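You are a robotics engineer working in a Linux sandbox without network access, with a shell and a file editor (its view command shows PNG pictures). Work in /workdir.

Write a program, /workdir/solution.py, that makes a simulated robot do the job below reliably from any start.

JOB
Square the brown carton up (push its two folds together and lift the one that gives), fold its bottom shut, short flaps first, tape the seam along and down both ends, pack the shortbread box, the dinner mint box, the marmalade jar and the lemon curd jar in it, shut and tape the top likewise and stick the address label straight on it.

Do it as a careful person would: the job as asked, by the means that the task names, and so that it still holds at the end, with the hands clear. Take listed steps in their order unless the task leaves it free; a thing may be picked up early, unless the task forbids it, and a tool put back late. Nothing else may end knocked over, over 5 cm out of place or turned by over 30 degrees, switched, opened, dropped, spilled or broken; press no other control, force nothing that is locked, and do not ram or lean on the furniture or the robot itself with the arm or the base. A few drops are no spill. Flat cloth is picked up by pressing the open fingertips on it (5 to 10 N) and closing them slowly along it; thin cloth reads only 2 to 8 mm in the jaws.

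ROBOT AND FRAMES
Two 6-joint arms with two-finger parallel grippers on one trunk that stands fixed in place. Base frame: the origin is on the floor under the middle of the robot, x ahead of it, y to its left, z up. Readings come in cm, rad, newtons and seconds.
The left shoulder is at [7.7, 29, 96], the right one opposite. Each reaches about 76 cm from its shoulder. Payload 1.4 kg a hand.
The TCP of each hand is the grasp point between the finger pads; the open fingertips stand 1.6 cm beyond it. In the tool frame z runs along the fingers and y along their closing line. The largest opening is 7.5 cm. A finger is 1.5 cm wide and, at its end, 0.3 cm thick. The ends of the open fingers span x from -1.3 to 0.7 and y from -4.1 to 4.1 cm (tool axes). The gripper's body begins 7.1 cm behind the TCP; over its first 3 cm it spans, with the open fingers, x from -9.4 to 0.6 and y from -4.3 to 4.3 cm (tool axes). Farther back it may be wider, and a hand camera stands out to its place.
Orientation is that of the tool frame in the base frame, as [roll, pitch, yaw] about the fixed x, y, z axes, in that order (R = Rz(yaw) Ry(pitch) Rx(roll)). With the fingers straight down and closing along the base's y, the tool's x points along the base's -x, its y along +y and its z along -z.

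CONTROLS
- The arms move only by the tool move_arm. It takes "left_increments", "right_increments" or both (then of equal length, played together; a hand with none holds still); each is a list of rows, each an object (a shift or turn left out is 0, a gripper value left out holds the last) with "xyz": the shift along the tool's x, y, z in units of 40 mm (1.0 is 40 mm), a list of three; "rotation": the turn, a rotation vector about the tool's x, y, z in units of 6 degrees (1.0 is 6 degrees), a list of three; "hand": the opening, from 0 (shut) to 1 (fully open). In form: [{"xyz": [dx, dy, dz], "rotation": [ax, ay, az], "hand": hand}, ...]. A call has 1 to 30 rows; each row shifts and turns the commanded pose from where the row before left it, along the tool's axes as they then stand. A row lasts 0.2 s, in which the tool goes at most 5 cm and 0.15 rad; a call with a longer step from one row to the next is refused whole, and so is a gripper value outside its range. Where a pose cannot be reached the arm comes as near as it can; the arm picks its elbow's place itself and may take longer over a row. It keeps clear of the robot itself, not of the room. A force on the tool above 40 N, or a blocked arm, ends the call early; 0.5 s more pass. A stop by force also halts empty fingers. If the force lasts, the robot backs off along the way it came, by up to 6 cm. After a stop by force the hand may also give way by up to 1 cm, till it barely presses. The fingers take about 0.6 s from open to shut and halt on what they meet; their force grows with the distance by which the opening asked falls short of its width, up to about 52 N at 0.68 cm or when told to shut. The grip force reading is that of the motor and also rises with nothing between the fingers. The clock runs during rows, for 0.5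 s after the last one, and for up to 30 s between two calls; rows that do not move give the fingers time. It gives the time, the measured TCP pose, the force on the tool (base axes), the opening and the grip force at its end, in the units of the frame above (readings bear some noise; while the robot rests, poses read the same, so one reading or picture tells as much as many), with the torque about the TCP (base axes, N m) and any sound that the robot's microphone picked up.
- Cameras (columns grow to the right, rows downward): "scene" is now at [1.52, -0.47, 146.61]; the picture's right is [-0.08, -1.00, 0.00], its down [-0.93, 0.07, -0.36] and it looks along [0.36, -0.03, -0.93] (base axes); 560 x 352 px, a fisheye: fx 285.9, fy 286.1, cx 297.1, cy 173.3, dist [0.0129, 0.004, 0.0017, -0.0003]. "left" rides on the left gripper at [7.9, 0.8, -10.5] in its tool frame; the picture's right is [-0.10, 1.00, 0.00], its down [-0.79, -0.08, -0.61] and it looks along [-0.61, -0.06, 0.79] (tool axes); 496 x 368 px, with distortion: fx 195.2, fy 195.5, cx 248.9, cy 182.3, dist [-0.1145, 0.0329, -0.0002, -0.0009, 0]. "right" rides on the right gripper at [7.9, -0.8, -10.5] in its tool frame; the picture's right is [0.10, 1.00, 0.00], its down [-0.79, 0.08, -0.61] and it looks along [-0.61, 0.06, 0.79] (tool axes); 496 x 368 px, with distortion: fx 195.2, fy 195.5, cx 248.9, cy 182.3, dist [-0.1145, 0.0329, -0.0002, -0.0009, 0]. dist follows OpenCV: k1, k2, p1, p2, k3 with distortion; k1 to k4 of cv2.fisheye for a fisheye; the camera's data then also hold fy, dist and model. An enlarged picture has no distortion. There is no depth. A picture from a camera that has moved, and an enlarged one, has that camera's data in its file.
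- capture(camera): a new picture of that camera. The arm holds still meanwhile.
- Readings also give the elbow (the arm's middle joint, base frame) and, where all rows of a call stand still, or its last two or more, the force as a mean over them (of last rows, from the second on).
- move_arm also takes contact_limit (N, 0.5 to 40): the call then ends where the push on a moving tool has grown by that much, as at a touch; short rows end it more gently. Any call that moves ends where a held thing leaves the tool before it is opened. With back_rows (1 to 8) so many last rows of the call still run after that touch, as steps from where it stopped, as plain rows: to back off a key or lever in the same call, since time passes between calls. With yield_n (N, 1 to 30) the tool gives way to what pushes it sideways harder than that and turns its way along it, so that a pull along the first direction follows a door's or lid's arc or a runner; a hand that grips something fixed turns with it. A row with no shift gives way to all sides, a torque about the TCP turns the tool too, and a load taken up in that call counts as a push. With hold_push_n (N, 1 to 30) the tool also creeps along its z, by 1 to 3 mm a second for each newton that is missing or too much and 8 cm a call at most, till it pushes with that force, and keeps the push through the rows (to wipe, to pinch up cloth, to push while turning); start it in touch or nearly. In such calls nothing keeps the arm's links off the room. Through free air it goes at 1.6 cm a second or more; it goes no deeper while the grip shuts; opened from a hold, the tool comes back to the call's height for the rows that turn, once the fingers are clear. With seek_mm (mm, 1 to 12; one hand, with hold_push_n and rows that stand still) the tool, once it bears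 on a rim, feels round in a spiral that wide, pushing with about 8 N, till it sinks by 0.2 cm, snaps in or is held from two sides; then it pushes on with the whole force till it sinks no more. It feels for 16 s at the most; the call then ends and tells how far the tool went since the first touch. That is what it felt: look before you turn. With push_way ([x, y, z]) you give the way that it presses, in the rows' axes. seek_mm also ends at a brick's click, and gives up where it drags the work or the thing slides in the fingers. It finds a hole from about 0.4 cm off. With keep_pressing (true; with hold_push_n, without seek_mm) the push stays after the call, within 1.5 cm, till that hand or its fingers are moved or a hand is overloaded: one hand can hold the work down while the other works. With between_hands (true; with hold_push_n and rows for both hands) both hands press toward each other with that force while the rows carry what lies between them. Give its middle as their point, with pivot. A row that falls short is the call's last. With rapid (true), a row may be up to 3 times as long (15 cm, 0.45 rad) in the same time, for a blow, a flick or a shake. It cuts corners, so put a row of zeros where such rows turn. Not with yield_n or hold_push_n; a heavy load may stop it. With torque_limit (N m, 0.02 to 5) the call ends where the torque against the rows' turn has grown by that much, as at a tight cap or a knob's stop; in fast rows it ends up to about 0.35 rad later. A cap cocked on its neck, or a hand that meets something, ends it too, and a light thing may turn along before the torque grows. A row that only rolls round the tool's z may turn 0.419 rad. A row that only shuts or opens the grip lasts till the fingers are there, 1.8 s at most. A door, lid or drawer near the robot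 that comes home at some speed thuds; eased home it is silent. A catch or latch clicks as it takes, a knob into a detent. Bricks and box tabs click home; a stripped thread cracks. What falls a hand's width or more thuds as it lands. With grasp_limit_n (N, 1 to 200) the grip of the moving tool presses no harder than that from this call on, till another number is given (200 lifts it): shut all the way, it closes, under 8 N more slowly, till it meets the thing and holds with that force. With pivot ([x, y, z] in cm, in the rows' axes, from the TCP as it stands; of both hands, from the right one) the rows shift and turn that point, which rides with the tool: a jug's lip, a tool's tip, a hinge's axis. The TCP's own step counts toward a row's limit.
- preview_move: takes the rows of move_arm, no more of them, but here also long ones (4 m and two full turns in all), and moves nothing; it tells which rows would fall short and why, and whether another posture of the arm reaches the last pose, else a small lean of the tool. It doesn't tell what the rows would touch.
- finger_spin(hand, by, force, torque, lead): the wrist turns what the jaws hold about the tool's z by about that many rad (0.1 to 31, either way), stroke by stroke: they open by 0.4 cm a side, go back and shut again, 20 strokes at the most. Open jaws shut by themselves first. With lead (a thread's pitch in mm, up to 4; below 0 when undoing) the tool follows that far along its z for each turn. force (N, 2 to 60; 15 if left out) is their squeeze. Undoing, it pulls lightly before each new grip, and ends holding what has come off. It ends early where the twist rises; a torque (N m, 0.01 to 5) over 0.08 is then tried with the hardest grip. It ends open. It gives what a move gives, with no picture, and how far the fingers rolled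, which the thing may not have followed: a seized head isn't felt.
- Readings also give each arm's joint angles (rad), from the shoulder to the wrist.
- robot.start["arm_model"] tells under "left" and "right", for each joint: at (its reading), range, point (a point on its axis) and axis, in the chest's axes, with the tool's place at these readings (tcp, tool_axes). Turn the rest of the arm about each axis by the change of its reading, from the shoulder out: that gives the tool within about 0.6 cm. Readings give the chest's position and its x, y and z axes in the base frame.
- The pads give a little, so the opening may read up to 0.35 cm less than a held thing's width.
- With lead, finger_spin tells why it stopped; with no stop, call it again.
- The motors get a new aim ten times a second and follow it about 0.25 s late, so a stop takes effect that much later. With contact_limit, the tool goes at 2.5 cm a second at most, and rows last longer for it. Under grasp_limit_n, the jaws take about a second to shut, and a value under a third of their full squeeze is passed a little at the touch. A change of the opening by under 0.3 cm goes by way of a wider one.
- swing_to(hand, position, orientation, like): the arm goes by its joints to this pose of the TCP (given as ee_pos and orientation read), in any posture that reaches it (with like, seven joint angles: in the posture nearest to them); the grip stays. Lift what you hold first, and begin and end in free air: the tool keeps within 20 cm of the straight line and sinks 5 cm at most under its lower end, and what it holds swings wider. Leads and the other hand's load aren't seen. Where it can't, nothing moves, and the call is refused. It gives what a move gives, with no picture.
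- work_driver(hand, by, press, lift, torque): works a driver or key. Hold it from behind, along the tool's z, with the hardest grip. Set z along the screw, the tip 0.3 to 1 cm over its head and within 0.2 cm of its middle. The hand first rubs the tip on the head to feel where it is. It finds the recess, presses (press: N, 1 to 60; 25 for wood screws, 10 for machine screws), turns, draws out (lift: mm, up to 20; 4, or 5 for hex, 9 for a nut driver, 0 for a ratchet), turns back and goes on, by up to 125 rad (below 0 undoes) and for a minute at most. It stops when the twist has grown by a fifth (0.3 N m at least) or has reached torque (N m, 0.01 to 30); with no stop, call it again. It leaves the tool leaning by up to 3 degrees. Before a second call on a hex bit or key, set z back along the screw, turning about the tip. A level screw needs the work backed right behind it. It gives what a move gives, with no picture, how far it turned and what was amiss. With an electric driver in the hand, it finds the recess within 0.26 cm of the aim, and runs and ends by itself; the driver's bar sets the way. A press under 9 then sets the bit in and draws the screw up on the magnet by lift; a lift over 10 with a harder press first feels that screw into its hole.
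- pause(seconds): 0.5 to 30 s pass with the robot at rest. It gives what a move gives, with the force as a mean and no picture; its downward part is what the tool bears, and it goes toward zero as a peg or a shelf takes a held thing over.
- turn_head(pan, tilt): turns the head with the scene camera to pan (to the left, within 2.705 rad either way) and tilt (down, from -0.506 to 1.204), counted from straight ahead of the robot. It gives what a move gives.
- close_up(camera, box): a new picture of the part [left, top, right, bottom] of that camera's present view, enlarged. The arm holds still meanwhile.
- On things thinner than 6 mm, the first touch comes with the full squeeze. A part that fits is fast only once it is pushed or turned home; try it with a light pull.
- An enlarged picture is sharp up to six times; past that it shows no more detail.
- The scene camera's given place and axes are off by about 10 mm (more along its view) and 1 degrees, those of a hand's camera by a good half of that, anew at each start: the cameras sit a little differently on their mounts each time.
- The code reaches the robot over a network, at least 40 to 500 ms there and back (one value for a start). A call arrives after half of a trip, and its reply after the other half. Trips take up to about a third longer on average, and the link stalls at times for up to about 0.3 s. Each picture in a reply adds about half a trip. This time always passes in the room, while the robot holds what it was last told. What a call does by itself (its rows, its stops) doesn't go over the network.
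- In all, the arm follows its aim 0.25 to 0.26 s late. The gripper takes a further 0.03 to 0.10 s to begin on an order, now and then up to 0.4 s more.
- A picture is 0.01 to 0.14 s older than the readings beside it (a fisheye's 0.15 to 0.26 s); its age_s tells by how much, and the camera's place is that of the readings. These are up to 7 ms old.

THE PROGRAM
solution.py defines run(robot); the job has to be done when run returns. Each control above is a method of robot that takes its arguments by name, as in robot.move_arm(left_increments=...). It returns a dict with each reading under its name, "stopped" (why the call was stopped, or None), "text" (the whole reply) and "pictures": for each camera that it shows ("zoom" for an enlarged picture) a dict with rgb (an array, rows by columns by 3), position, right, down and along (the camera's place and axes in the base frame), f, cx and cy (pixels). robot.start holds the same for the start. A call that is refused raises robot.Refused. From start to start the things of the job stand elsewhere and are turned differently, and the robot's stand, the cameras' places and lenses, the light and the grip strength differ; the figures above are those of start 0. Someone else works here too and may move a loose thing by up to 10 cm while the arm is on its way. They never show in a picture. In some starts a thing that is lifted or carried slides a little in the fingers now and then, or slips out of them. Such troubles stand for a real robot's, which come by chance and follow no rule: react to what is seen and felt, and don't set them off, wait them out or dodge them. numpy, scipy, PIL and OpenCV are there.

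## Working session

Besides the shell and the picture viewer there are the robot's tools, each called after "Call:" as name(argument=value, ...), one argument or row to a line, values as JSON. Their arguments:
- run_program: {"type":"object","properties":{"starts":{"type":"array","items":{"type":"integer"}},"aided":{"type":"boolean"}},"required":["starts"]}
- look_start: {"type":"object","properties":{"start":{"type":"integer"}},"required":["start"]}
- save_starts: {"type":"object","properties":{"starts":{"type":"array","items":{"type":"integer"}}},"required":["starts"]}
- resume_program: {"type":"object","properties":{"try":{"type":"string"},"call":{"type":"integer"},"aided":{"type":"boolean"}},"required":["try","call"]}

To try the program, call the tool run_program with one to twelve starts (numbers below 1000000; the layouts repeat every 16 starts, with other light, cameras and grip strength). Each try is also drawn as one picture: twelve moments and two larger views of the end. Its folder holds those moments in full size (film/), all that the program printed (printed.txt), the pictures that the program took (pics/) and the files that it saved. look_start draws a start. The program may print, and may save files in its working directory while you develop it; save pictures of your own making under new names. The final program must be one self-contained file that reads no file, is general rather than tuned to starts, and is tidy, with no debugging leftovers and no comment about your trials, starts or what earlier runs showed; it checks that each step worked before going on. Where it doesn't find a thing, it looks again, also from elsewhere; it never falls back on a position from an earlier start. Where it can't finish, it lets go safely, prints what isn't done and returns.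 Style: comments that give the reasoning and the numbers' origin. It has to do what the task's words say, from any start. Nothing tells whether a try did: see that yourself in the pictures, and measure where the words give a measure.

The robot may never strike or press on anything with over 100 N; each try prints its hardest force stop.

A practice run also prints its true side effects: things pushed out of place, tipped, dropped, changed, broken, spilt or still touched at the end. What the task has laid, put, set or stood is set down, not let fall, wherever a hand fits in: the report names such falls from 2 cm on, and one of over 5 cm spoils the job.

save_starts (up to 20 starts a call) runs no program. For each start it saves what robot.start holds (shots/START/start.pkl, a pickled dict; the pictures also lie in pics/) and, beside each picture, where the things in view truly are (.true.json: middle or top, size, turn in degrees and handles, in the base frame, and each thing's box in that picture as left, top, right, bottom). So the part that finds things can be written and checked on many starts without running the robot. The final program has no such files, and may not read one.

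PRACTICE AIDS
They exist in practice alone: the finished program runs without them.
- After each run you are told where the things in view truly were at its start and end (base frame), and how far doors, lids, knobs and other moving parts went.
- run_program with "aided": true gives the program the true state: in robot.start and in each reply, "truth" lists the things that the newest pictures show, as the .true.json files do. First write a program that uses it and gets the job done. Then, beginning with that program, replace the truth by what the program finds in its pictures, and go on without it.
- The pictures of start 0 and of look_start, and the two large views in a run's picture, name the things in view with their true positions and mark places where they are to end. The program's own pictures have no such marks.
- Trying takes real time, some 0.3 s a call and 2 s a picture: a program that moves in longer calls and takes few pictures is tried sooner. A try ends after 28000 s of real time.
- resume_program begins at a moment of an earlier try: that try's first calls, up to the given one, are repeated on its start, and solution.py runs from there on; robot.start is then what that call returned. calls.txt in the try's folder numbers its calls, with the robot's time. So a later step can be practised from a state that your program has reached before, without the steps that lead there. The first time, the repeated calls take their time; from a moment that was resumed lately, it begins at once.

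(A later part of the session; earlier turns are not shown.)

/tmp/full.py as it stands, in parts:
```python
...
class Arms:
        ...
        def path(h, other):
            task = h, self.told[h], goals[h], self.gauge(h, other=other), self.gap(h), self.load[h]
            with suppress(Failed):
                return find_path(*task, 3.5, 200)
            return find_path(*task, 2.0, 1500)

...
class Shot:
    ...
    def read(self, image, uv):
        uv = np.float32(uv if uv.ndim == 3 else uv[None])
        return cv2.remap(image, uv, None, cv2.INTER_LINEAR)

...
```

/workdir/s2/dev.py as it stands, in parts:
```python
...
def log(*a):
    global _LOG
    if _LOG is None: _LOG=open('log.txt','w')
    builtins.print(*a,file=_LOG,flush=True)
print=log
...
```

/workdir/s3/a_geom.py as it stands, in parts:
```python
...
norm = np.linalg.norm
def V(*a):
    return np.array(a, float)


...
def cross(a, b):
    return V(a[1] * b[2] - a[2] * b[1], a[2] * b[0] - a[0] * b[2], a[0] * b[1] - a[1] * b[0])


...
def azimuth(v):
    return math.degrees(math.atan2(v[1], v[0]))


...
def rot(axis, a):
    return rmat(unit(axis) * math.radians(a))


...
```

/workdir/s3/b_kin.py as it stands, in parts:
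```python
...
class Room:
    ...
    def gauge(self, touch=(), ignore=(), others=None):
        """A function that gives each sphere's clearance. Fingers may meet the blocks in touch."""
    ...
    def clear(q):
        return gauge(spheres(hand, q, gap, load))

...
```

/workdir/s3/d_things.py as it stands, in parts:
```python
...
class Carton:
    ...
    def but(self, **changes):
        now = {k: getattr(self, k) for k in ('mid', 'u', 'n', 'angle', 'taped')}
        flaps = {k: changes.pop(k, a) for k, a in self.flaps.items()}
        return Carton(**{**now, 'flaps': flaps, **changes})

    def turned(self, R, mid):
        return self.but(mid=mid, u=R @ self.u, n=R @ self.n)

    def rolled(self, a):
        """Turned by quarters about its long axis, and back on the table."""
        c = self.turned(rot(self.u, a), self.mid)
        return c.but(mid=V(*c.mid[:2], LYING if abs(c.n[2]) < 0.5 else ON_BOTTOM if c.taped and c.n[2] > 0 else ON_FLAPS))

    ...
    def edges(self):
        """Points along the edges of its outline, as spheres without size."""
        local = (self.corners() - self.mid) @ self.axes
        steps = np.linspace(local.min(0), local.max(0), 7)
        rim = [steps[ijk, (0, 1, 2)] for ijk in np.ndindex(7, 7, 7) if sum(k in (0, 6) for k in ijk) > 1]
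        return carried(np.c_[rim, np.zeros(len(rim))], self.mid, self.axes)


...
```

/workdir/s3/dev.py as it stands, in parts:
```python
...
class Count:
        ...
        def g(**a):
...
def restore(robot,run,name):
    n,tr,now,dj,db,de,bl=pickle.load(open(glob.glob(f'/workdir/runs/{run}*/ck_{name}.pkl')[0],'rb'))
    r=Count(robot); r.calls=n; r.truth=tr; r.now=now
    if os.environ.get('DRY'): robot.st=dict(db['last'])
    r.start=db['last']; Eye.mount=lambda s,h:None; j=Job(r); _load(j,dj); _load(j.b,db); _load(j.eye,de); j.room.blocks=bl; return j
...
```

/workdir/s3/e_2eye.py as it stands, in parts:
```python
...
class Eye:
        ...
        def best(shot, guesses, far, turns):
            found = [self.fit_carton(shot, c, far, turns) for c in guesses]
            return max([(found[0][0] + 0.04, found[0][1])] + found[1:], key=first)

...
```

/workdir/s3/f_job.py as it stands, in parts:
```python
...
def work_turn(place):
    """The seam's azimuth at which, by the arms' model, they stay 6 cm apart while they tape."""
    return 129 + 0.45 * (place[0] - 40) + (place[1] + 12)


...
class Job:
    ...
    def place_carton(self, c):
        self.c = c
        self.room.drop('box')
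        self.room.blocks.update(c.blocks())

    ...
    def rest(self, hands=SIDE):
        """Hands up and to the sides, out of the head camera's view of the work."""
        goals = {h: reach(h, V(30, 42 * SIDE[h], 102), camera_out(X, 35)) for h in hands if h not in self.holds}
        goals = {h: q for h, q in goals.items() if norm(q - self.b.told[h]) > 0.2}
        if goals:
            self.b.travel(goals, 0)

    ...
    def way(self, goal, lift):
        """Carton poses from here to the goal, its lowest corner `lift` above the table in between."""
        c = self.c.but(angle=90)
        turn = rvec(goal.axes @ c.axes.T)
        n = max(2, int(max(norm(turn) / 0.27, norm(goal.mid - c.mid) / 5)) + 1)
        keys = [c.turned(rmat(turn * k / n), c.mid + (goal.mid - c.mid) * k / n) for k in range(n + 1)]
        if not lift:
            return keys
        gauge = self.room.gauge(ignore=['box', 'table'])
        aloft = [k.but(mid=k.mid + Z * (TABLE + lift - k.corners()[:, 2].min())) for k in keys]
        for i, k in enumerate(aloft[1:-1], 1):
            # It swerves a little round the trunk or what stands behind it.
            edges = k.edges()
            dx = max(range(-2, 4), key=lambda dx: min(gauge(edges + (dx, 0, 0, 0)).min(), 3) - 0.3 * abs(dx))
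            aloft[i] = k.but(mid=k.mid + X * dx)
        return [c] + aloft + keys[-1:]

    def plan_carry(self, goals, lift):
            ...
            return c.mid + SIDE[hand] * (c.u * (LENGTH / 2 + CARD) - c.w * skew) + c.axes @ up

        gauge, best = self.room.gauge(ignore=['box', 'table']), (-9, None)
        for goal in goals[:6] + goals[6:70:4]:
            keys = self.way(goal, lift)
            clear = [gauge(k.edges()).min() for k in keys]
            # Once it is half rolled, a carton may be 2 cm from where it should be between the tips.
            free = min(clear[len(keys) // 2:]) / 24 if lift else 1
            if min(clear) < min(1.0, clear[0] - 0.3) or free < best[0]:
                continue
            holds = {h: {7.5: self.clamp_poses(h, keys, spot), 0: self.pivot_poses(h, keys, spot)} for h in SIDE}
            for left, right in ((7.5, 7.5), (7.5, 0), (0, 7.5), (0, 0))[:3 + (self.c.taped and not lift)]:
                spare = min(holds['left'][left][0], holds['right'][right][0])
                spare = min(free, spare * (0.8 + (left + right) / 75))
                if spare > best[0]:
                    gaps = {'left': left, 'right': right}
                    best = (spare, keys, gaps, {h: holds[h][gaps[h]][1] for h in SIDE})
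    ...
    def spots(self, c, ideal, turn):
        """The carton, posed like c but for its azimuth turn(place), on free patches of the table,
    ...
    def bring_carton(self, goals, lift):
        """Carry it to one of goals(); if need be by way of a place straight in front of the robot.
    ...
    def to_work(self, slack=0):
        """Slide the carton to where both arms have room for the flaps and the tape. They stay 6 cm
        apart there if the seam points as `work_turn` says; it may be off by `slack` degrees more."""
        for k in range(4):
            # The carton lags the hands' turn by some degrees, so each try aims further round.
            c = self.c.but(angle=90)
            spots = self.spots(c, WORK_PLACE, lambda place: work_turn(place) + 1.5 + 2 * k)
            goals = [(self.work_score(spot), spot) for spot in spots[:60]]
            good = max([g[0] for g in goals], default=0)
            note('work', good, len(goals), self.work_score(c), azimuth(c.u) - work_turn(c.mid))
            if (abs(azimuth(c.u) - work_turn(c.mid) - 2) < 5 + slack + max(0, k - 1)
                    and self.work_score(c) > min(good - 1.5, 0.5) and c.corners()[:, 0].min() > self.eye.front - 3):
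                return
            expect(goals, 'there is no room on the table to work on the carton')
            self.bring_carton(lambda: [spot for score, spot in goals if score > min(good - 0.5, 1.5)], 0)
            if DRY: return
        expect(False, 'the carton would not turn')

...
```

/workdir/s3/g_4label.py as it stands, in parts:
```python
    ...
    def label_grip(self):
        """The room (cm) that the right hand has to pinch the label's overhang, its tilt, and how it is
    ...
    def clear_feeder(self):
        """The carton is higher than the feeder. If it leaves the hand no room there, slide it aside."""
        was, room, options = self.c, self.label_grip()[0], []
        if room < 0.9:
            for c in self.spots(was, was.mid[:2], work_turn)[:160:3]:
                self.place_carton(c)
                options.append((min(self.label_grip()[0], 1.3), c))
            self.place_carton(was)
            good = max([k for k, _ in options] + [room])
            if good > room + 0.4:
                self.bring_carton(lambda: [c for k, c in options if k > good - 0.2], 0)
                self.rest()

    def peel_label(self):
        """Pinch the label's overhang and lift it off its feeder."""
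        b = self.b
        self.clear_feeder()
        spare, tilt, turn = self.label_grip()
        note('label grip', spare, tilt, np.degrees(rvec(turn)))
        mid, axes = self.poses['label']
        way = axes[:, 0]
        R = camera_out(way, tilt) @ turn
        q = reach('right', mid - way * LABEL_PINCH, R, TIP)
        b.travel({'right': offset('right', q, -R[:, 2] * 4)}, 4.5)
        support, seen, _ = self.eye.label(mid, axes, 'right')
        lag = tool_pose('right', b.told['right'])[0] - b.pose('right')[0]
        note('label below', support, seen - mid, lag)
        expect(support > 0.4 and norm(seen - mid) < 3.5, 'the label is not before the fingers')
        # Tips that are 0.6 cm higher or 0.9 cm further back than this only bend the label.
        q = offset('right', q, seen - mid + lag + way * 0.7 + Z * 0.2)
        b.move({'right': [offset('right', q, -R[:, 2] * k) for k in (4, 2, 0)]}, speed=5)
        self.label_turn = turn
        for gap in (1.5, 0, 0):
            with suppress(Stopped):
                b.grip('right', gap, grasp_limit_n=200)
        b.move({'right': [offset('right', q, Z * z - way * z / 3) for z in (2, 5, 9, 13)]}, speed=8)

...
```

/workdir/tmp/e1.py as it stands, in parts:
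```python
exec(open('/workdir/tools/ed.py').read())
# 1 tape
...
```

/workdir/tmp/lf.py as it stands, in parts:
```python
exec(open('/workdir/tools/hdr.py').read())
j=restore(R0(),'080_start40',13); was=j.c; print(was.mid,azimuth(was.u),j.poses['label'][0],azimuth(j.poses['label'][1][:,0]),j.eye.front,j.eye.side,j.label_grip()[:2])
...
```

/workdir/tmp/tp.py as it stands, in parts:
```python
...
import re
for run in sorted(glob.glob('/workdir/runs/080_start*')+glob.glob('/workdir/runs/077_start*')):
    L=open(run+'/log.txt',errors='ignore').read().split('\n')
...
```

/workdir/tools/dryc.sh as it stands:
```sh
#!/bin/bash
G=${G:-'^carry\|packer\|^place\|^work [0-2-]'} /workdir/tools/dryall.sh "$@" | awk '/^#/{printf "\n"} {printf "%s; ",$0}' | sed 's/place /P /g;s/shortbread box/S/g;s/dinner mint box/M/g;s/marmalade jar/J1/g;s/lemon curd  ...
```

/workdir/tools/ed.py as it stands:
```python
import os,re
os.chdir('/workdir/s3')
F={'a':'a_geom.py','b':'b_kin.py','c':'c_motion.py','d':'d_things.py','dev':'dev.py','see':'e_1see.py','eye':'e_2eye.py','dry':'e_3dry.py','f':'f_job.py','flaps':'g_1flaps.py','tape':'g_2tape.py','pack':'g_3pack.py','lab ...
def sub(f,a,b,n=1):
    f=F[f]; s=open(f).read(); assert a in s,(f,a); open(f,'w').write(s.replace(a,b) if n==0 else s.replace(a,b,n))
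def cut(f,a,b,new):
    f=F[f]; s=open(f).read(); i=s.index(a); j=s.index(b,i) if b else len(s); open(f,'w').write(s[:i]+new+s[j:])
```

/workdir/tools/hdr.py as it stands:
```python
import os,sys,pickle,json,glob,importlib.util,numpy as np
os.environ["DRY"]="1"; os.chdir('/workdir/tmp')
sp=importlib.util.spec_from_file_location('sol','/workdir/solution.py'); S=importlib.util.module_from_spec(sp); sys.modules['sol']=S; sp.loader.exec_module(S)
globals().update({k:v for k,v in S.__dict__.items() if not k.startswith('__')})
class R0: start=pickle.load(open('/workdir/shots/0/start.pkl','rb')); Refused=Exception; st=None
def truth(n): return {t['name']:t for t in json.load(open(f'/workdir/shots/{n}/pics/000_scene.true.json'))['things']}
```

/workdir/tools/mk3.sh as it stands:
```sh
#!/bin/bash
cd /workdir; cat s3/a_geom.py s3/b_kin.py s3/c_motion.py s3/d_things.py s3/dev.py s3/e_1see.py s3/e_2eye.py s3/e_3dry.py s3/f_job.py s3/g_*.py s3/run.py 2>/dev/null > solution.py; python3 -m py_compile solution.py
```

```bash
cd /workdir; cat > tmp/e2.py <<'E'
exec(open('/workdir/tools/ed.py').read())
cut('label','        was, room, options = self.c','    def peel_label','''        was, room, options = self.c, self.label_grip()[0], []
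        if room < 0.9:
            # A slide ends up to 2 cm off its aim, so it has to be longer than that.
            for c in self.spots(was, was.mid[:2], lambda place: min(azimuth(was.u), work_turn(place)))[:120:2]:
                if norm(c.mid - was.mid) > 4.5:
                    self.place_carton(c)
                    options.append((min(self.label_grip()[0], 2.2), c))
            self.place_carton(was)
            good = max([k for k, _ in options] + [room])
            if good > room + 0.4:
                self.bring_carton(lambda: [c for k, c in options if k > good - 0.3], 0)
                self.rest()

''')
E
python3 tmp/e2.py; tools/mk3.sh; cat > tmp/rc.py <<'E'
exec(open('/workdir/tools/hdr.py').read())
import re
for run in sorted(glob.glob('/workdir/runs/080_start*')):
    run=os.path.basename(run); j=restore(R0(),run,1)
    L=open(f'/workdir/runs/{run}/log.txt',errors='ignore').read(); L=L[L.index('ckpt 1 '):]
    m=re.search(r'carry \[\s*(\S+)\s+(\S+)\s+(\S+)\s*\] (\d+) (\S+) (\[.*\])',L); t=re.search(r'carried .*C(\[.*?\]) y\S+ (t\d+) wall (\d+)',L)
    if float(m[3])<85: print(run,'slide first'); continue
    c=j.c.but(angle=90); g=c.rolled(90 if c.n @ cross(Z, c.u) > -0.7 else -90); g=g.turned(rot(Z,float(m[4])-azimuth(g.u)),V(float(m[1]),float(m[2]),g.mid[2]))
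    keys=j.way(g,2.0); ga=j.room.gauge(ignore=['box','table'])
    print(run[4:],j.c.mid[:2],round(azimuth(j.c.u)),round(j.c.angle),'->',g.mid[:2],m[6],np.array([ga(k.edges()).min() for k in keys]),t[2],t[3])
E
python3 tmp/rc.py
```

```text
start20 [ 29.6 -13.7] 88 91 -> [32. -4.] [0, 7.5] [-1.2 -1.2  0.3  0.8  3.4  5.   5.9  4.1  4.1] t89 92
start33 [ 31.5 -14. ] 97 93 -> [34. -8.] [0, 7.5] [-0.2 -0.2 -0.4  1.2  3.4  3.3  3.6  4.8  4.8] t63 60
start34 [ 32.4 -21.2] 83 92 -> [32. -6.] [7.5, 7.5] [0.6 0.6 1.7 0.8 3.6 5.1 3.9 3.8 3.8] t88 95
start35 [ 41.3 -17.6] 78 88 -> [38. -8.] [0, 7.5] [ 6.6  6.6  6.3  5.3  8.7  9.4 10.5  8.7  8.7] t88 91
start38 [42.8 -9.8] 89 91 -> [38. -8.] [7.5, 0] [ 1.2  1.2  3.3  5.3  6.2  5.1  7.1 11.2 11.2] t90 93
start39 [ 38.5 -20. ] 72 90 -> [38. -8.] [7.5, 7.5] [4.2 4.2 3.3 3.2 7.6 6.6 6.9 4.5 4.5] t89 93
start40 [ 33.7 -26.5] 82 91 -> [ 38. -10.] [7.5, 0] [1.6 1.6 2.6 2.7 5.2 3.5 3.6 5.3 5.3] t90 87
start41 [ 49.1 -11.8] 96 90 -> [40. -8.] [7.5, 0] [ 3.8  3.8  6.7  9.1 10.  10.9 14.6 13.9 13.9] t91 92
start44 [ 45.8 -28.5] 71 93 -> [ 40. -12.] [7.5, 7.5] [2.8 2.8 6.8 8.5 9.9 8.4 5.8 2.9 2.9] t90 92
start46 [ 42.2 -12.6] 90 91 -> [40. -8.] [0, 7.5] [ 6.2  6.2  7.9  8.4  9.7  9.3 10.9 10.  10. ] t89 87
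start48 [47.6 -8.5] 87 91 -> [40. -8.] [7.5, 0] [ 1.8  1.8  4.5  6.7  7.5  6.9  9.7 14.  14. ] t70 123
start49 [ 31.4 -12.8] 97 91 -> [34. -8.] [0, 7.5] [-0.3 -0.3  0.2  1.2  3.5  3.3  3.7  4.8  4.8] t0 74
```

```bash
cd /workdir; cat > tmp/e3.py <<'E'
exec(open('/workdir/tools/ed.py').read())
cut('f','        for i, k in enumerate(aloft[1:-1], 1):','        return [c] + aloft','''        for i, k in enumerate(aloft[:-1]):
            # It swerves a little round the trunk or what stands behind it.
            edges, wanted = k.edges(), 3 if i else 1.5
            dx = max(range(-2, 6), key=lambda dx: min(gauge(edges + (dx, 0, 0, 0)).min(), wanted) - 0.3 * abs(dx))
            aloft[i] = k.but(mid=k.mid + X * dx)
''')
sub('f',"if min(clear) < min(1.0, clear[0] - 0.3) or free < best[0]:","if min(clear) < min(1.0, clear[0] - 0.3) or free < best[0] or lift and min(clear[2:]) < 1.5:")
E
python3 tmp/e3.py; tools/mk3.sh; python3 tmp/rc.py | head -3; W=70 G='FAILED\|CRASH\|AGAIN\|DONE\|^carry' tools/dryc.sh 0 1 2 3 4 5 6 7 8 9 10 11 12 13 14 15
```

```text
start20 [ 29.6 -13.7] 88 91 -> [32. -4.] [0, 7.5] [-1.2  1.8  2.3  0.8  3.4  5.   5.9  4.1  4.1] t89 92
start33 [ 31.5 -14. ] 97 93 -> [34. -8.] [0, 7.5] [-0.2 -0.2 -0.4  1.2  3.4  3.3  3.6  4.8  4.8] t63 60
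start34 [ 32.4 -21.2] 83 92 -> [32. -6.] [7.5, 7.5] [0.6 1.6 3.7 3.  3.6 5.1 3.9 3.8 3.8] t88 95

#0 dry ok 771 s 316 calls; c [40 -8] 87 0.14 Tp; c [44 -16] 128 0.18 Tp; c [44 -8] 87 0.17 Tp; c [40 -10] 87 0.14 Tp; c [44 -16] 128 0.18 Tp; c [44 -2] 128 0.18 Tp; DONE; 
#1 dry ok 718 s 279 calls; c [38 0] 83 0.07 pT; c [30 -4] 83 0.13 pT; c [38 -4] 138 0.04 Tp; c [38 -2] 87 0.05 pT; c [28 -14] 87 0.08 Tp; c [38 0] 142 0.16 pp; DONE; 
#2 dry ok 700 s 275 calls; c [30 -8] 85 0.13 pT; c [40 -16] 126 0.18 Tp; c [36 -8] 87 0.13 Tp; c [34 -6] 87 0.12 pT; c [38 -20] 122 0.18 Tp; DONE; 
#3 dry ok 740 s 298 calls; c [38 -8] 83 0.16 pT; c [40 -16] 126 0.18 Tp; c [40 -8] 87 0.13 Tp; c [46 -6] 87 0.11 Tp; c [38 -10] 85 0.16 pp; c [40 -16] 126 0.18 Tp; DONE; 
#4 dry ok 715 s 276 calls; c [38 -8] 87 0.08 Tp; c [40 -14] 128 0.18 Tp; c [38 -8] 87 0.16 Tp; c [28 0] 87 0.08 pT; c [36 -16] 125 0.16 pp; c [36 -10] 125 0.16 pp; DONE; 
#5 dry ok 755 s 292 calls; c [36 -10] 83 0.13 pT; c [40 -16] 126 0.18 Tp; c [38 -12] 87 0.13 Tp; c [36 -24] 87 0.16 Tp; c [44 -10] 134 0.18 Tp; c [44 -4] 134 0.18 Tp; DONE; 
#6 dry ok 760 s 310 calls; c [38 -8] 87 0.12 Tp; c [40 -16] 127 0.18 Tp; c [40 -8] 87 0.17 Tp; c [42 -8] 87 0.13 Tp; c [40 -16] 126 0.18 Tp; c [40 0] 126 0.18 Tp; DONE; 
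#7 dry ok 706 s 276 calls; c [38 -8] 83 0.15 TT; c [40 -16] 126 0.18 Tp; c [38 -8] 87 0.17 Tp; c [34 -8] 87 0.12 TT; c [38 -16] 126 0.18 Tp; DONE; 
#8 dry ok 696 s 273 calls; c [38 -6] 83 0.13 TT; c [40 -14] 128 0.18 Tp; c [38 -10] 87 0.13 Tp; c [32 -8] 87 0.12 Tp; c [40 -4] 138 0.16 pp; DONE; 
#9 dry ok 690 s 276 calls; c [40 -8] 87 0.12 Tp; c [44 -16] 128 0.18 Tp; c [44 -8] 87 0.17 Tp; c [40 -2] 87 0.14 pT; c [44 -16] 128 0.18 Tp; c [44 -4] 128 0.18 Tp; DONE; 
#10 dry ok 688 s 268 calls; c [38 -8] 83 0.16 pT; c [40 -16] 126 0.18 Tp; c [40 -8] 87 0.17 Tp; c [34 -4] 87 0.13 pT; c [40 -18] 124 0.18 Tp; DONE; 
#11 dry ok 725 s 285 calls; c [36 -8] 86 0.12 TT; c [40 -16] 127 0.18 Tp; c [34 -10] 87 0.12 Tp; c [34 -16] 87 0.08 Tp; c [38 -18] 124 0.18 Tp; DONE; 
#12 dry ok 746 s 294 calls; c [40 -12] 83 0.13 TT; c [44 -16] 128 0.18 Tp; c [44 -14] 87 0.17 Tp; c [40 -30] 87 0.09 Tp; c [44 -8] 136 0.18 Tp; DONE; 
#13 dry ok 784 s 319 calls; c [38 -8] 87 0.12 Tp; c [40 -16] 127 0.18 Tp; c [40 -8] 87 0.17 Tp; c [40 -8] 87 0.14 Tp; c [40 -16] 126 0.18 Tp; c [40 -6] 126 0.18 Tp; DONE; 
#14 dry ok 751 s 300 calls; c [40 -8] 87 0.17 pT; c [44 -16] 128 0.18 Tp; c [44 -8] 87 0.17 Tp; c [40 -2] 87 0.15 pT; c [44 -18] 126 0.18 Tp; c [44 -12] 126 0.18 Tp; DONE; 
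#15 dry ok 702 s 272 calls; c [38 -12] 83 0.13 Tp; c [40 -16] 126 0.18 Tp; c [38 -12] 87 0.14 Tp; c [34 -12] 87 0.12 Tp; c [40 -18] 124 0.18 Tp; DONE; 
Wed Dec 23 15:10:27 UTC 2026
```

```bash
cd /workdir; cat > tmp/e4.py <<'E'
exec(open('/workdir/tools/ed.py').read())
sub('f',"work_turn(place) + 1.5 + 2 * k)","work_turn(place) + 1.5 * c.taped + 2 * k)")
E
python3 tmp/e4.py; tools/mk3.sh; W=70 G='FAILED\|CRASH\|AGAIN\|DONE\|^carry' tools/dryc.sh 1 12; rm -rf s3_bak_1515; cp -r s3 s3_bak_1515
```

```text
#1 dry ok 704 s 279 calls; c [38 0] 83 0.07 pT; c [30 -4] 83 0.13 pT; c [38 -4] 136 0.07 Tp; c [34 0] 87 0.08 pT; c [28 2] 87 0.08 pT; c [38 0] 142 0.16 pp; DONE; 
#12 dry ok 745 s 294 calls; c [40 -12] 83 0.13 TT; c [44 -16] 127 0.18 Tp; c [44 -14] 87 0.17 Tp; c [40 -30] 87 0.09 Tp; c [44 -8] 136 0.18 Tp; DONE; 
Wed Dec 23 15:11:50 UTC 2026
```

Call:
run_program(
  starts=[65,60,57,64,56,51,52,53,59,61,63,58],
  aided=true,
)

```text
start 65: the program ran to its end; ended at 906 s after 409 calls; force stops 0; side effects: none; picture: runs/081_start65/film.png
truly, at the start (base frame, cm): brown carton middle [29.8, -2.9, 74.2], turned -79.0 degrees; shortbread box middle [52.0, 7.8, 75.8], turned 9.0 degrees; brown carton inside top [25.4, -3.8, 82.8], turned -79.0 degrees; dinner mint box middle [53.9, 29.1, 75.5], turned 102.0 degrees; marmalade jar middle [28.0, 18.0, 77.0], turned -62.0 degrees; lemon curd jar middle [40.3, 28.2, 77.0], turned -79.0 degrees; address label middle [52.8, -22.5, 81.5], turned -97.0 degrees; microwave timer dial middle [43.0, 46.7, 100.7], turned to 0.0 degrees (shut 0.0, open 300.0); microwave power dial middle [43.0, 46.7, 110.4], turned to 180.0 degrees (shut 0.0, open 180.0); brown carton left wall middle [29.1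, 0.5, 74.9], turned to 2.0 degrees (shut 90.0, open 0.0); brown carton left bottom flap middle [20.3, -1.2, 74.9], turned to 0.0 degrees (shut 90.0, open 0.0); brown carton front bottom flap middle [20.6, -4.8, 74.2], turned to 0.0 degrees (shut 90.0, open 0.0); brown carton back wall middle [33.2, -19.5, 75.2], turned to 178.0 degrees (shut 90.0, open 0.0); brown carton left top flap middle [37.9, 2.3, 74.9], turned to 0.0 degrees (shut 90.0, open 0.0); brown carton front top flap middle [39.0, -1.0, 74.2], turned to 0.0 degrees (shut 90.0, open 0.0); brown carton back bottom flap middle [24.0, -21.4, 75.2], turned to 0.0 degrees (shut 90.0, open 0.0)
truly, at the end (base frame, cm): brown carton middle [44.8, -2.8, 79.2], turned -80.0 degrees; marmalade jar middle [41.3, -12.3, 77.7], turned -84.0 degrees; lemon curd jar middle [34.3, -13.9, 77.7], turned -155.0 degrees; address label middle [33.0, -5.0, 84.5], turned 11.0 degrees; microwave timer dial middle [43.0, 46.7, 100.7], turned to 0.0 degrees (shut 0.0, open 300.0); microwave power dial middle [43.0, 46.7, 110.4], turned to 180.0 degrees (shut 0.0, open 180.0); red tape gun middle [41.0, -45.4, 76.9], turned 17.0 degrees; microwave door middle [45.8, 69.6, 105.1], turned to 0.0 degrees (shut 0.0, open 100.0); brown carton right wall middle [38.5, -16.5, 79.2], turned to 89.2 degrees (shut 90.0, open 0.0); brown carton right top flap middle [37.6, -12.2, 83.9], turned to 89.8 degrees (shut 90.0, open 0.0); label feeder middle [55.3, -22.8, 77.7], turned -97.0 degrees; brown carton back top flap middle [32.0, -5.4, 84.3], turned to 89.8 degrees (shut 90.0, open 0.0); brown carton right bottom flap middle [37.6, -12.2, 74.5], turned to 89.7 degrees (shut 90.0, open 0.0); top sink unit drawer middle [49.6, 69.5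, 78.8], slid to 0.0 (shut 0.0, open 47.5); brown carton back wall middle [27.7, -6.2, 79.2], turned to 90.8 degrees (shut 90.0, open 0.0); brown carton left wall middle [34.1, 7.5, 79.2], turned to 89.2 degrees (shut 90.0, open 0.0)
truly, parts that move: microwave timer dial turns from 0 (shut) to 300 (open) degrees: 0 at the start, 0 to 0 on the way, 0 at the end; microwave power dial turns from 0 (shut) to 180 (open) degrees: 180 at the start, 180 to 180 on the way, 180 at the end; brown carton left wall turns from 90 (shut) to 0 (open) degrees: 2 at the start, 2 to 135 on the way, 89.2 at the end; brown carton left bottom flap turns from 90 (shut) to 0 (open) degrees: 0 at the start, 0 to 140.9 on the way, 89.7 at the end; brown carton front bottom flap turns from 90 (shut) to 0 (open) degrees: 0 at the start, -0.2 to 90.3 on the way, 90 at the end; brown carton back wall turns from 90 (shut) to 0 (open) degrees: 178 at the start, 45 to 178 on the way, 90.8 at the end; brown carton left top flap turns from 90 (shut) to 0 (open) degrees: 0 at the start, 0 to 122.9 on the way, 89.8 at the end; brown carton front top flap turns from 90 (shut) to 0 (open) degrees: 0 at the start, -1.8 to 90.3 on the way, 90.1 at the end
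Trying again: the arms cannot move the carton to any free place
The carton is packed, taped and labelled.

start 60: the program ran to its end; ended at 1108 s after 501 calls; force stops 0; side effects: none; picture: runs/081_start60/film.png
truly, at the start (base frame, cm): brown carton middle [49.1, -18.9, 74.2], turned -109.0 degrees; shortbread box middle [58.0, 8.3, 75.8], turned -62.0 degrees; brown carton inside top [44.9, -17.4, 82.8], turned -109.0 degrees; dinner mint box middle [69.6, -26.2, 75.5], turned -175.0 degrees; marmalade jar middle [68.9, 3.4, 77.0], turned -113.0 degrees; lemon curd jar middle [44.4, 5.9, 77.0], turned -15.0 degrees; address label middle [67.6, -37.8, 81.5], turned -102.0 degrees; brown carton back bottom flap middle [34.6, -31.9, 75.2], turned to 0.0 degrees (shut 90.0, open 0.0); microwave timer dial middle [58.0, 31.6, 100.7], turned to 0.0 degrees (shut 0.0, open 300.0); brown carton front bottom flap middle [40.2, -15.8, 74.2], turned to 0.0 degrees (shut 90.0, open 0.0); brown carton back wall middle [43.5, -35.0, 75.2], turned to 178.0 degrees (shut 90.0, open 0.0); brown carton left bottom flap middle [41.8, -12.6, 74.9], turned to 0.0 degrees (shut 90.0, open 0.0); microwave power dial middle [58.0, 31.6, 110.4], turned to 180.0 degrees (shut 0.0, open 180.0); brown carton left wall middle [50.3, -15.6, 74.9], turned to 2.0 degrees (shut 90.0, open 0.0); microwave door middle [60.8, 54.6, 105.1], turned to 0.0 degrees (shut 0.0, open 100.0); brown carton back top flap middle [52.4, -38.0, 75.2], turned to 0.0 degrees (shut 90.0, open 0.0)
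truly, at the end (base frame, cm): brown carton middle [52.6, -3.1, 79.2], turned -45.0 degrees; marmalade jar middle [42.9, -0.4, 77.7], turned -38.0 degrees; lemon curd jar middle [38.2, -6.2, 77.7], turned 75.0 degrees; address label middle [44.9, -12.1, 84.5], turned 45.0 degrees; microwave timer dial middle [58.0, 31.6, 100.7], turned to 0.0 degrees (shut 0.0, open 300.0); microwave power dial middle [58.0, 31.6, 110.4], turned to 180.0 degrees (shut 0.0, open 180.0); microwave door middle [60.8, 54.6, 105.1], turned to 0.0 degrees (shut 0.0, open 100.0); brown carton back wall middle [40.3, -15.3, 79.2], turned to 89.9 degrees (shut 90.0, open 0.0); brown carton back top flap middle [43.3, -12.3, 84.3], turned to 89.8 degrees (shut 90.0, open 0.0); brown carton right top flap middle [52.0, -14.8, 83.9], turned to 89.7 degrees (shut 90.0, open 0.0); red tape gun middle [57.8, -53.3, 76.9], turned 0.0 degrees; brown carton right wall middle [55.0, -17.8, 79.2], turned to 90.1 degrees (shut 90.0, open 0.0); brown carton back bottom flap middle [43.3, -12.3, 74.2], turned to 90.0 degrees (shut 90.0, open 0.0); brown carton left top flap middle [40.8, -3.7, 83.9], turned to 89.7 degrees (shut 90.0, open 0.0); brown carton front top flap middle [49.5, -6.1, 84.3], turned to 89.9 degrees (shut 90.0, open 0.0); top sink unit drawer middle [64.6, 54.5, 78.8], slid to 0.0 (shut 0.0, open 47.5)
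truly, parts that move: brown carton back bottom flap turns from 90 (shut) to 0 (open) degrees: 0 at the start, 0 to 90.3 on the way, 90 at the end; microwave timer dial turns from 0 (shut) to 300 (open) degrees: 0 at the start, 0 to 0 on the way, 0 at the end; brown carton front bottom flap turns from 90 (shut) to 0 (open) degrees: 0 at the start, 0 to 90.3 on the way, 90 at the end; brown carton back wall turns from 90 (shut) to 0 (open) degrees: 178 at the start, 45 to 178 on the way, 89.9 at the end; brown carton left bottom flap turns from 90 (shut) to 0 (open) degrees: 0 at the start, 0 to 142.8 on the way, 89.7 at the end; microwave power dial turns from 0 (shut) to 180 (open) degrees: 180 at the start, 180 to 180 on the way, 180 at the end; brown carton left wall turns from 90 (shut) to 0 (open) degrees: 2 at the start, 2 to 135 on the way, 90.1 at the end; microwave door turns from 0 (shut) to 100 (open) degrees: 0 at the start, 0 to 0 on the way, 0 at the end
Trying again: stopped in row 26 (left hand): the arm was blocked; the commanded pose is now the measured one
Trying again: stopped in row 24 (right hand): the arm was blocked; the commanded pose is now the measured one
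The carton is packed, taped and labelled.

start 57: the program ran to its end; ended at 1062 s after 466 calls; force stops 0; side effects: none; picture: runs/081_start57/film.png
truly, at the start (base frame, cm): brown carton middle [47.4, -2.9, 74.2], turned -80.0 degrees; shortbread box middle [63.1, 19.0, 75.8], turned -42.0 degrees; brown carton inside top [43.0, -3.6, 82.8], turned -80.0 degrees; dinner mint box middle [67.1, 5.6, 75.5], turned 171.0 degrees; marmalade jar middle [39.3, 28.6, 77.0], turned -175.0 degrees; lemon curd jar middle [34.8, 21.2, 77.0], turned -93.0 degrees; address label middle [73.9, -23.4, 81.5], turned -104.0 degrees; brown carton front bottom flap middle [38.2, -4.5, 74.2], turned to 0.0 degrees (shut 90.0, open 0.0); brown carton left bottom flap middle [38.0, -0.9, 74.9], turned to 0.0 degrees (shut 90.0, open 0.0); brown carton back bottom flap middle [41.1, -21.2, 75.2], turned to 0.0 degrees (shut 90.0, open 0.0); brown carton left wall middle [46.8, 0.6, 74.9], turned to 2.0 degrees (shut 90.0, open 0.0); brown carton back wall middle [50.4, -19.6, 75.2], turned to 178.0 degrees (shut 90.0, open 0.0); brown carton left top flap middle [55.7, 2.1, 74.9], turned to 0.0 degrees (shut 90.0, open 0.0); brown carton front top flap middle [56.7, -1.2, 74.2], turned to 0.0 degrees (shut 90.0, open 0.0); microwave timer dial middle [58.0, 46.6, 100.7], turned to 0.0 degrees (shut 0.0, open 300.0); brown carton back top flap middle [59.6, -18.0, 75.2], turned to 0.0 degrees (shut 90.0, open 0.0)
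truly, at the end (base frame, cm): brown carton middle [51.2, 6.3, 79.2], turned -54.0 degrees; marmalade jar middle [52.5, -2.5, 77.7], turned 106.0 degrees; lemon curd jar middle [46.3, -6.9, 77.7], turned -130.0 degrees; address label middle [42.3, -1.3, 84.5], turned 36.0 degrees; microwave timer dial middle [58.0, 46.6, 100.7], turned to 0.0 degrees (shut 0.0, open 300.0); microwave power dial middle [58.0, 46.6, 110.4], turned to 180.0 degrees (shut 0.0, open 180.0); red tape gun middle [56.6, -45.5, 76.9], turned 9.0 degrees; brown carton left wall middle [37.1, 11.0, 79.2], turned to 89.3 degrees (shut 90.0, open 0.0); brown carton left top flap middle [39.7, 7.5, 83.9], turned to 89.7 degrees (shut 90.0, open 0.0); microwave door middle [60.8, 69.6, 105.1], turned to 0.0 degrees (shut 0.0, open 100.0); brown carton back wall middle [37.3, -4.1, 79.2], turned to 90.7 degrees (shut 90.0, open 0.0); brown carton right top flap middle [48.9, -5.3, 83.9], turned to 89.7 degrees (shut 90.0, open 0.0); brown carton left bottom flap middle [39.7, 7.5, 74.5], turned to 89.7 degrees (shut 90.0, open 0.0); brown carton back top flap middle [40.8, -1.5, 84.3], turned to 89.9 degrees (shut 90.0, open 0.0); brown carton right wall middle [51.4, -8.7, 79.2], turned to 89.3 degrees (shut 90.0, open 0.0)
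truly, parts that move: brown carton front bottom flap turns from 90 (shut) to 0 (open) degrees: 0 at the start, -1.5 to 90.3 on the way, 90 at the end; brown carton left bottom flap turns from 90 (shut) to 0 (open) degrees: 0 at the start, 0 to 147.7 on the way, 89.7 at the end; brown carton back bottom flap turns from 90 (shut) to 0 (open) degrees: 0 at the start, -1.3 to 90.3 on the way, 90 at the end; brown carton left wall turns from 90 (shut) to 0 (open) degrees: 2 at the start, 2 to 135 on the way, 89.3 at the end; brown carton back wall turns from 90 (shut) to 0 (open) degrees: 178 at the start, 45 to 178 on the way, 90.7 at the end; brown carton left top flap turns from 90 (shut) to 0 (open) degrees: 0 at the start, 0 to 126.2 on the way, 89.7 at the end; brown carton front top flap turns from 90 (shut) to 0 (open) degrees: 0 at the start, -0.3 to 90.3 on the way, 90 at the end; microwave timer dial turns from 0 (shut) to 300 (open) degrees: 0 at the start, 0 to 0 on the way, 0 at the end
Trying again: the fold did not give
Trying again: the flaps did not stay shut
The carton is packed, taped and labelled.

start 64: the program ran to its end; ended at 934 s after 456 calls; force stops 0; side effects: none; picture: runs/081_start64/film.png
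truly, at the start (base frame, cm): shortbread box middle [65.5, 14.0, 75.8], turned 95.0 degrees; brown carton inside top [43.0, 0.0, 82.8], turned -90.0 degrees; dinner mint box middle [66.2, -5.2, 75.5], turned 116.0 degrees; marmalade jar middle [49.9, 34.3, 77.0], turned 111.0 degrees; lemon curd jar middle [41.6, 35.6, 77.0], turned -94.0 degrees; address label middle [68.5, -23.5, 81.5], turned -90.0 degrees; brown carton back bottom flap middle [38.1, -17.0, 75.2], turned to 0.0 degrees (shut 90.0, open 0.0); brown carton front bottom flap middle [38.1, 0.0, 74.2], turned to 0.0 degrees (shut 90.0, open 0.0); brown carton left bottom flap middle [38.5, 3.5, 74.9], turned to 0.0 degrees (shut 90.0, open 0.0); brown carton back wall middle [47.5, -17.0, 75.2], turned to 178.0 degrees (shut 90.0, open 0.0); brown carton left wall middle [47.5, 3.5, 74.9], turned to 2.0 degrees (shut 90.0, open 0.0); brown carton back top flap middle [56.9, -17.0, 75.2], turned to 0.0 degrees (shut 90.0, open 0.0); brown carton front top flap middle [56.9, 0.0, 74.2], turned to 0.0 degrees (shut 90.0, open 0.0); brown carton left top flap middle [56.5, 3.5, 74.9], turned to 0.0 degrees (shut 90.0, open 0.0); microwave timer dial middle [58.0, 46.6, 100.7], turned to 0.0 degrees (shut 0.0, open 300.0); red tape gun middle [51.4, -41.6, 76.9], turned 10.0 degrees
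truly, at the end (base frame, cm): brown carton middle [52.1, 8.3, 79.2], turned -34.0 degrees; lemon curd jar middle [38.9, 2.0, 77.7], turned -9.0 degrees; address label middle [45.6, -2.3, 84.5], turned 55.0 degrees; microwave timer dial middle [58.0, 46.6, 100.7], turned to 0.0 degrees (shut 0.0, open 300.0); microwave power dial middle [58.0, 46.6, 110.4], turned to 180.0 degrees (shut 0.0, open 180.0); red tape gun middle [51.1, -41.8, 76.9], turned 10.0 degrees; brown carton left wall middle [37.2, 8.0, 79.2], turned to 89.6 degrees (shut 90.0, open 0.0); brown carton left top flap middle [40.8, 5.6, 83.9], turned to 89.8 degrees (shut 90.0, open 0.0); microwave door middle [60.8, 69.6, 105.1], turned to 0.0 degrees (shut 0.0, open 100.0); brown carton back wall middle [42.4, -6.1, 79.2], turned to 90.4 degrees (shut 90.0, open 0.0); brown carton front top flap middle [49.7, 4.8, 84.3], turned to 90.1 degrees (shut 90.0, open 0.0)
truly, parts that move: brown carton back bottom flap turns from 90 (shut) to 0 (open) degrees: 0 at the start, -1.5 to 90.3 on the way, 90 at the end; brown carton front bottom flap turns from 90 (shut) to 0 (open) degrees: 0 at the start, -1.4 to 90.3 on the way, 90 at the end; brown carton left bottom flap turns from 90 (shut) to 0 (open) degrees: 0 at the start, 0 to 149.3 on the way, 89.7 at the end; brown carton back wall turns from 90 (shut) to 0 (open) degrees: 178 at the start, 45 to 178 on the way, 90.4 at the end; brown carton left wall turns from 90 (shut) to 0 (open) degrees: 2 at the start, 2 to 135 on the way, 89.6 at the end; brown carton back top flap turns from 90 (shut) to 0 (open) degrees: 0 at the start, -1.5 to 90.3 on the way, 90.1 at the end; brown carton front top flap turns from 90 (shut) to 0 (open) degrees: 0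 at the start, -0.2 to 90.3 on the way, 90.1 at the end; brown carton left top flap turns from 90 (shut) to 0 (open) degrees: 0 at the start, 0 to 112.9 on the way, 89.8 at the end
Trying again: stopped in row 5 (left hand): the held thing left the tool; the commanded pose is now the measured one
Trying again: stopped in row 5 (right hand): the held thing left the tool; the commanded pose is now the measured one
The carton is packed, taped and labelled.

start 56: the program ran to its end; ended at 915 s after 392 calls; force stops 0; side effects: none; picture: runs/081_start56/film.png
truly, at the start (base frame, cm): brown carton middle [35.3, -14.3, 74.2], turned -98.0 degrees; shortbread box middle [44.1, 5.9, 75.8], turned -19.0 degrees; brown carton inside top [30.9, -13.6, 82.8], turned -98.0 degrees; dinner mint box middle [61.3, 3.0, 75.5], turned 109.0 degrees; marmalade jar middle [27.5, 12.2, 77.0], turned -143.0 degrees; lemon curd jar middle [38.2, 23.3, 77.0], turned -166.0 degrees; address label middle [56.0, -30.7, 81.5], turned -93.0 degrees; microwave timer dial middle [48.0, 36.6, 100.7], turned to 0.0 degrees (shut 0.0, open 300.0); brown carton left wall middle [35.8, -10.8, 74.9], turned to 2.0 degrees (shut 90.0, open 0.0); microwave power dial middle [48.0, 36.6, 110.4], turned to 180.0 degrees (shut 0.0, open 180.0); brown carton back wall middle [32.8, -31.1, 75.2], turned to 178.0 degrees (shut 90.0, open 0.0); brown carton front bottom flap middle [26.0, -12.9, 74.2], turned to 0.0 degrees (shut 90.0, open 0.0); brown carton front top flap middle [44.6, -15.7, 74.2], turned to 0.0 degrees (shut 90.0, open 0.0); brown carton left bottom flap middle [26.9, -9.5, 74.9], turned to 0.0 degrees (shut 90.0, open 0.0); brown carton left top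 flap middle [44.7, -12.1, 74.9], turned to 0.0 degrees (shut 90.0, open 0.0); brown carton back bottom flap middle [23.5, -29.7, 75.2], turned to 0.0 degrees (shut 90.0, open 0.0)
truly, at the end (base frame, cm): brown carton middle [42.1, -10.3, 79.2], turned -60.0 degrees; dinner mint box middle [32.6, -16.4, 76.2], turned -60.0 degrees; address label middle [31.8, -17.1, 84.5], turned 31.0 degrees; microwave timer dial middle [48.0, 36.6, 100.7], turned to 0.0 degrees (shut 0.0, open 300.0); microwave power dial middle [48.0, 36.6, 110.4], turned to 180.0 degrees (shut 0.0, open 180.0); microwave door middle [50.8, 59.6, 105.1], turned to 0.0 degrees (shut 0.0, open 100.0); brown carton right top flap middle [38.5, -21.6, 83.9], turned to 89.8 degrees (shut 90.0, open 0.0); brown carton right wall middle [40.7, -25.3, 79.2], turned to 89.2 degrees (shut 90.0, open 0.0); brown carton back top flap middle [30.9, -17.0, 84.3], turned to 90.0 degrees (shut 90.0, open 0.0); brown carton back wall middle [27.1, -19.1, 79.2], turned to 90.8 degrees (shut 90.0, open 0.0); brown carton front top flap middle [38.4, -12.5, 84.3], turned to 90.0 degrees (shut 90.0, open 0.0); red tape gun middle [49.6, -55.0, 76.9], turned 2.0 degrees; top sink unit drawer middle [54.6, 59.5, 78.8], slid to 0.0 (shut 0.0, open 47.5); brown carton left top flap middle [30.8, -7.9, 83.9], turned to 89.8 degrees (shut 90.0, open 0.0); label feeder middle [58.6, -30.9, 77.7], turned -93.0 degrees; microwave turntable middle [67.3, 58.7, 95.8], turned to 0.0 degrees (shut 0.0, open 90.0)
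truly, parts that move: microwave timer dial turns from 0 (shut) to 300 (open) degrees: 0 at the start, 0 to 0 on the way, 0 at the end; brown carton left wall turns from 90 (shut) to 0 (open) degrees: 2 at the start, 2 to 135 on the way, 89.2 at the end; microwave power dial turns from 0 (shut) to 180 (open) degrees: 180 at the start, 180 to 180 on the way, 180 at the end; brown carton back wall turns from 90 (shut) to 0 (open) degrees: 178 at the start, 45 to 178 on the way, 90.8 at the end; brown carton front bottom flap turns from 90 (shut) to 0 (open) degrees: 0 at the start, -1.5 to 90.3 on the way, 90 at the end; brown carton front top flap turns from 90 (shut) to 0 (open) degrees: 0 at the start, -0.2 to 90.3 on the way, 90 at the end; brown carton left bottom flap turns from 90 (shut) to 0 (open) degrees: 0 at the start, 0 to 139.7 on the way, 89.7 at the end; brown carton left top flap turns from 90 (shut) to 0 (open) degrees: 0 at the start, -1.8 to 116.1 on the way, 89.8 at the end
The carton is packed, taped and labelled.

start 51: the program ran to its end; ended at 936 s after 371 calls; force stops 0; side effects: none; picture: runs/081_start51/film.png
truly, at the start (base frame, cm): shortbread box middle [39.6, 16.1, 75.8], turned 178.0 degrees; brown carton inside top [39.2, -6.7, 82.8], turned -98.0 degrees; dinner mint box middle [63.6, 9.5, 75.5], turned 110.0 degrees; marmalade jar middle [58.4, 21.0, 77.0], turned 179.0 degrees; lemon curd jar middle [40.1, 25.7, 77.0], turned 11.0 degrees; address label middle [67.1, -29.1, 81.5], turned -84.0 degrees; brown carton back bottom flap middle [31.9, -22.8, 75.2], turned to 0.0 degrees (shut 90.0, open 0.0); brown carton front bottom flap middle [34.4, -6.0, 74.2], turned to 0.0 degrees (shut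 90.0, open 0.0); brown carton left bottom flap middle [35.3, -2.6, 74.9], turned to 0.0 degrees (shut 90.0, open 0.0); brown carton back wall middle [41.2, -24.2, 75.2], turned to 178.0 degrees (shut 90.0, open 0.0); brown carton left wall middle [44.2, -3.9, 74.9], turned to 2.0 degrees (shut 90.0, open 0.0); brown carton back top flap middle [50.4, -25.5, 75.2], turned to 0.0 degrees (shut 90.0, open 0.0); brown carton front top flap middle [52.9, -8.7, 74.2], turned to 0.0 degrees (shut 90.0, open 0.0); brown carton left top flap middle [53.1, -5.2, 74.9], turned to 0.0 degrees (shut 90.0, open 0.0); microwave timer dial middle [53.0, 41.7, 100.7], turned to 0.0 degrees (shut 0.0, open 300.0); microwave power dial middle [53.0, 41.7, 110.4], turned to 180.0 degrees (shut 0.0, open 180.0)
truly, at the end (base frame, cm): brown carton middle [48.4, -10.2, 79.2], turned -51.0 degrees; marmalade jar middle [50.5, -20.3, 77.7], turned 141.0 degrees; lemon curd jar middle [44.9, -25.2, 77.7], turned -34.0 degrees; address label middle [39.4, -18.7, 84.5], turned 40.0 degrees; microwave timer dial middle [53.0, 41.7, 100.7], turned to 0.0 degrees (shut 0.0, open 300.0); microwave power dial middle [53.0, 41.7, 110.4], turned to 180.0 degrees (shut 0.0, open 180.0); brown carton back top flap middle [38.4, -18.6, 84.3], turned to 90.0 degrees (shut 90.0, open 0.0); brown carton back wall middle [35.0, -21.3, 79.2], turned to 90.9 degrees (shut 90.0, open 0.0); brown carton right top flap middle [46.6, -22.0, 83.9], turned to 89.8 degrees (shut 90.0, open 0.0); microwave door middle [55.8, 64.6, 105.1], turned to 0.0 degrees (shut 0.0, open 100.0); brown carton right wall middle [49.3, -25.3, 79.2], turned to 89.1 degrees (shut 90.0, open 0.0); red tape gun middle [53.2, -45.4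, 76.9], turned 5.0 degrees; brown carton front top flap middle [45.0, -13.0, 84.3], turned to 90.0 degrees (shut 90.0, open 0.0); brown carton back bottom flap middle [38.4, -18.6, 74.2], turned to 90.0 degrees (shut 90.0, open 0.0); brown carton left top flap middle [36.8, -9.6, 83.9], turned to 89.8 degrees (shut 90.0, open 0.0); brown carton left wall middle [34.1, -6.3, 79.2], turned to 89.1 degrees (shut 90.0, open 0.0)
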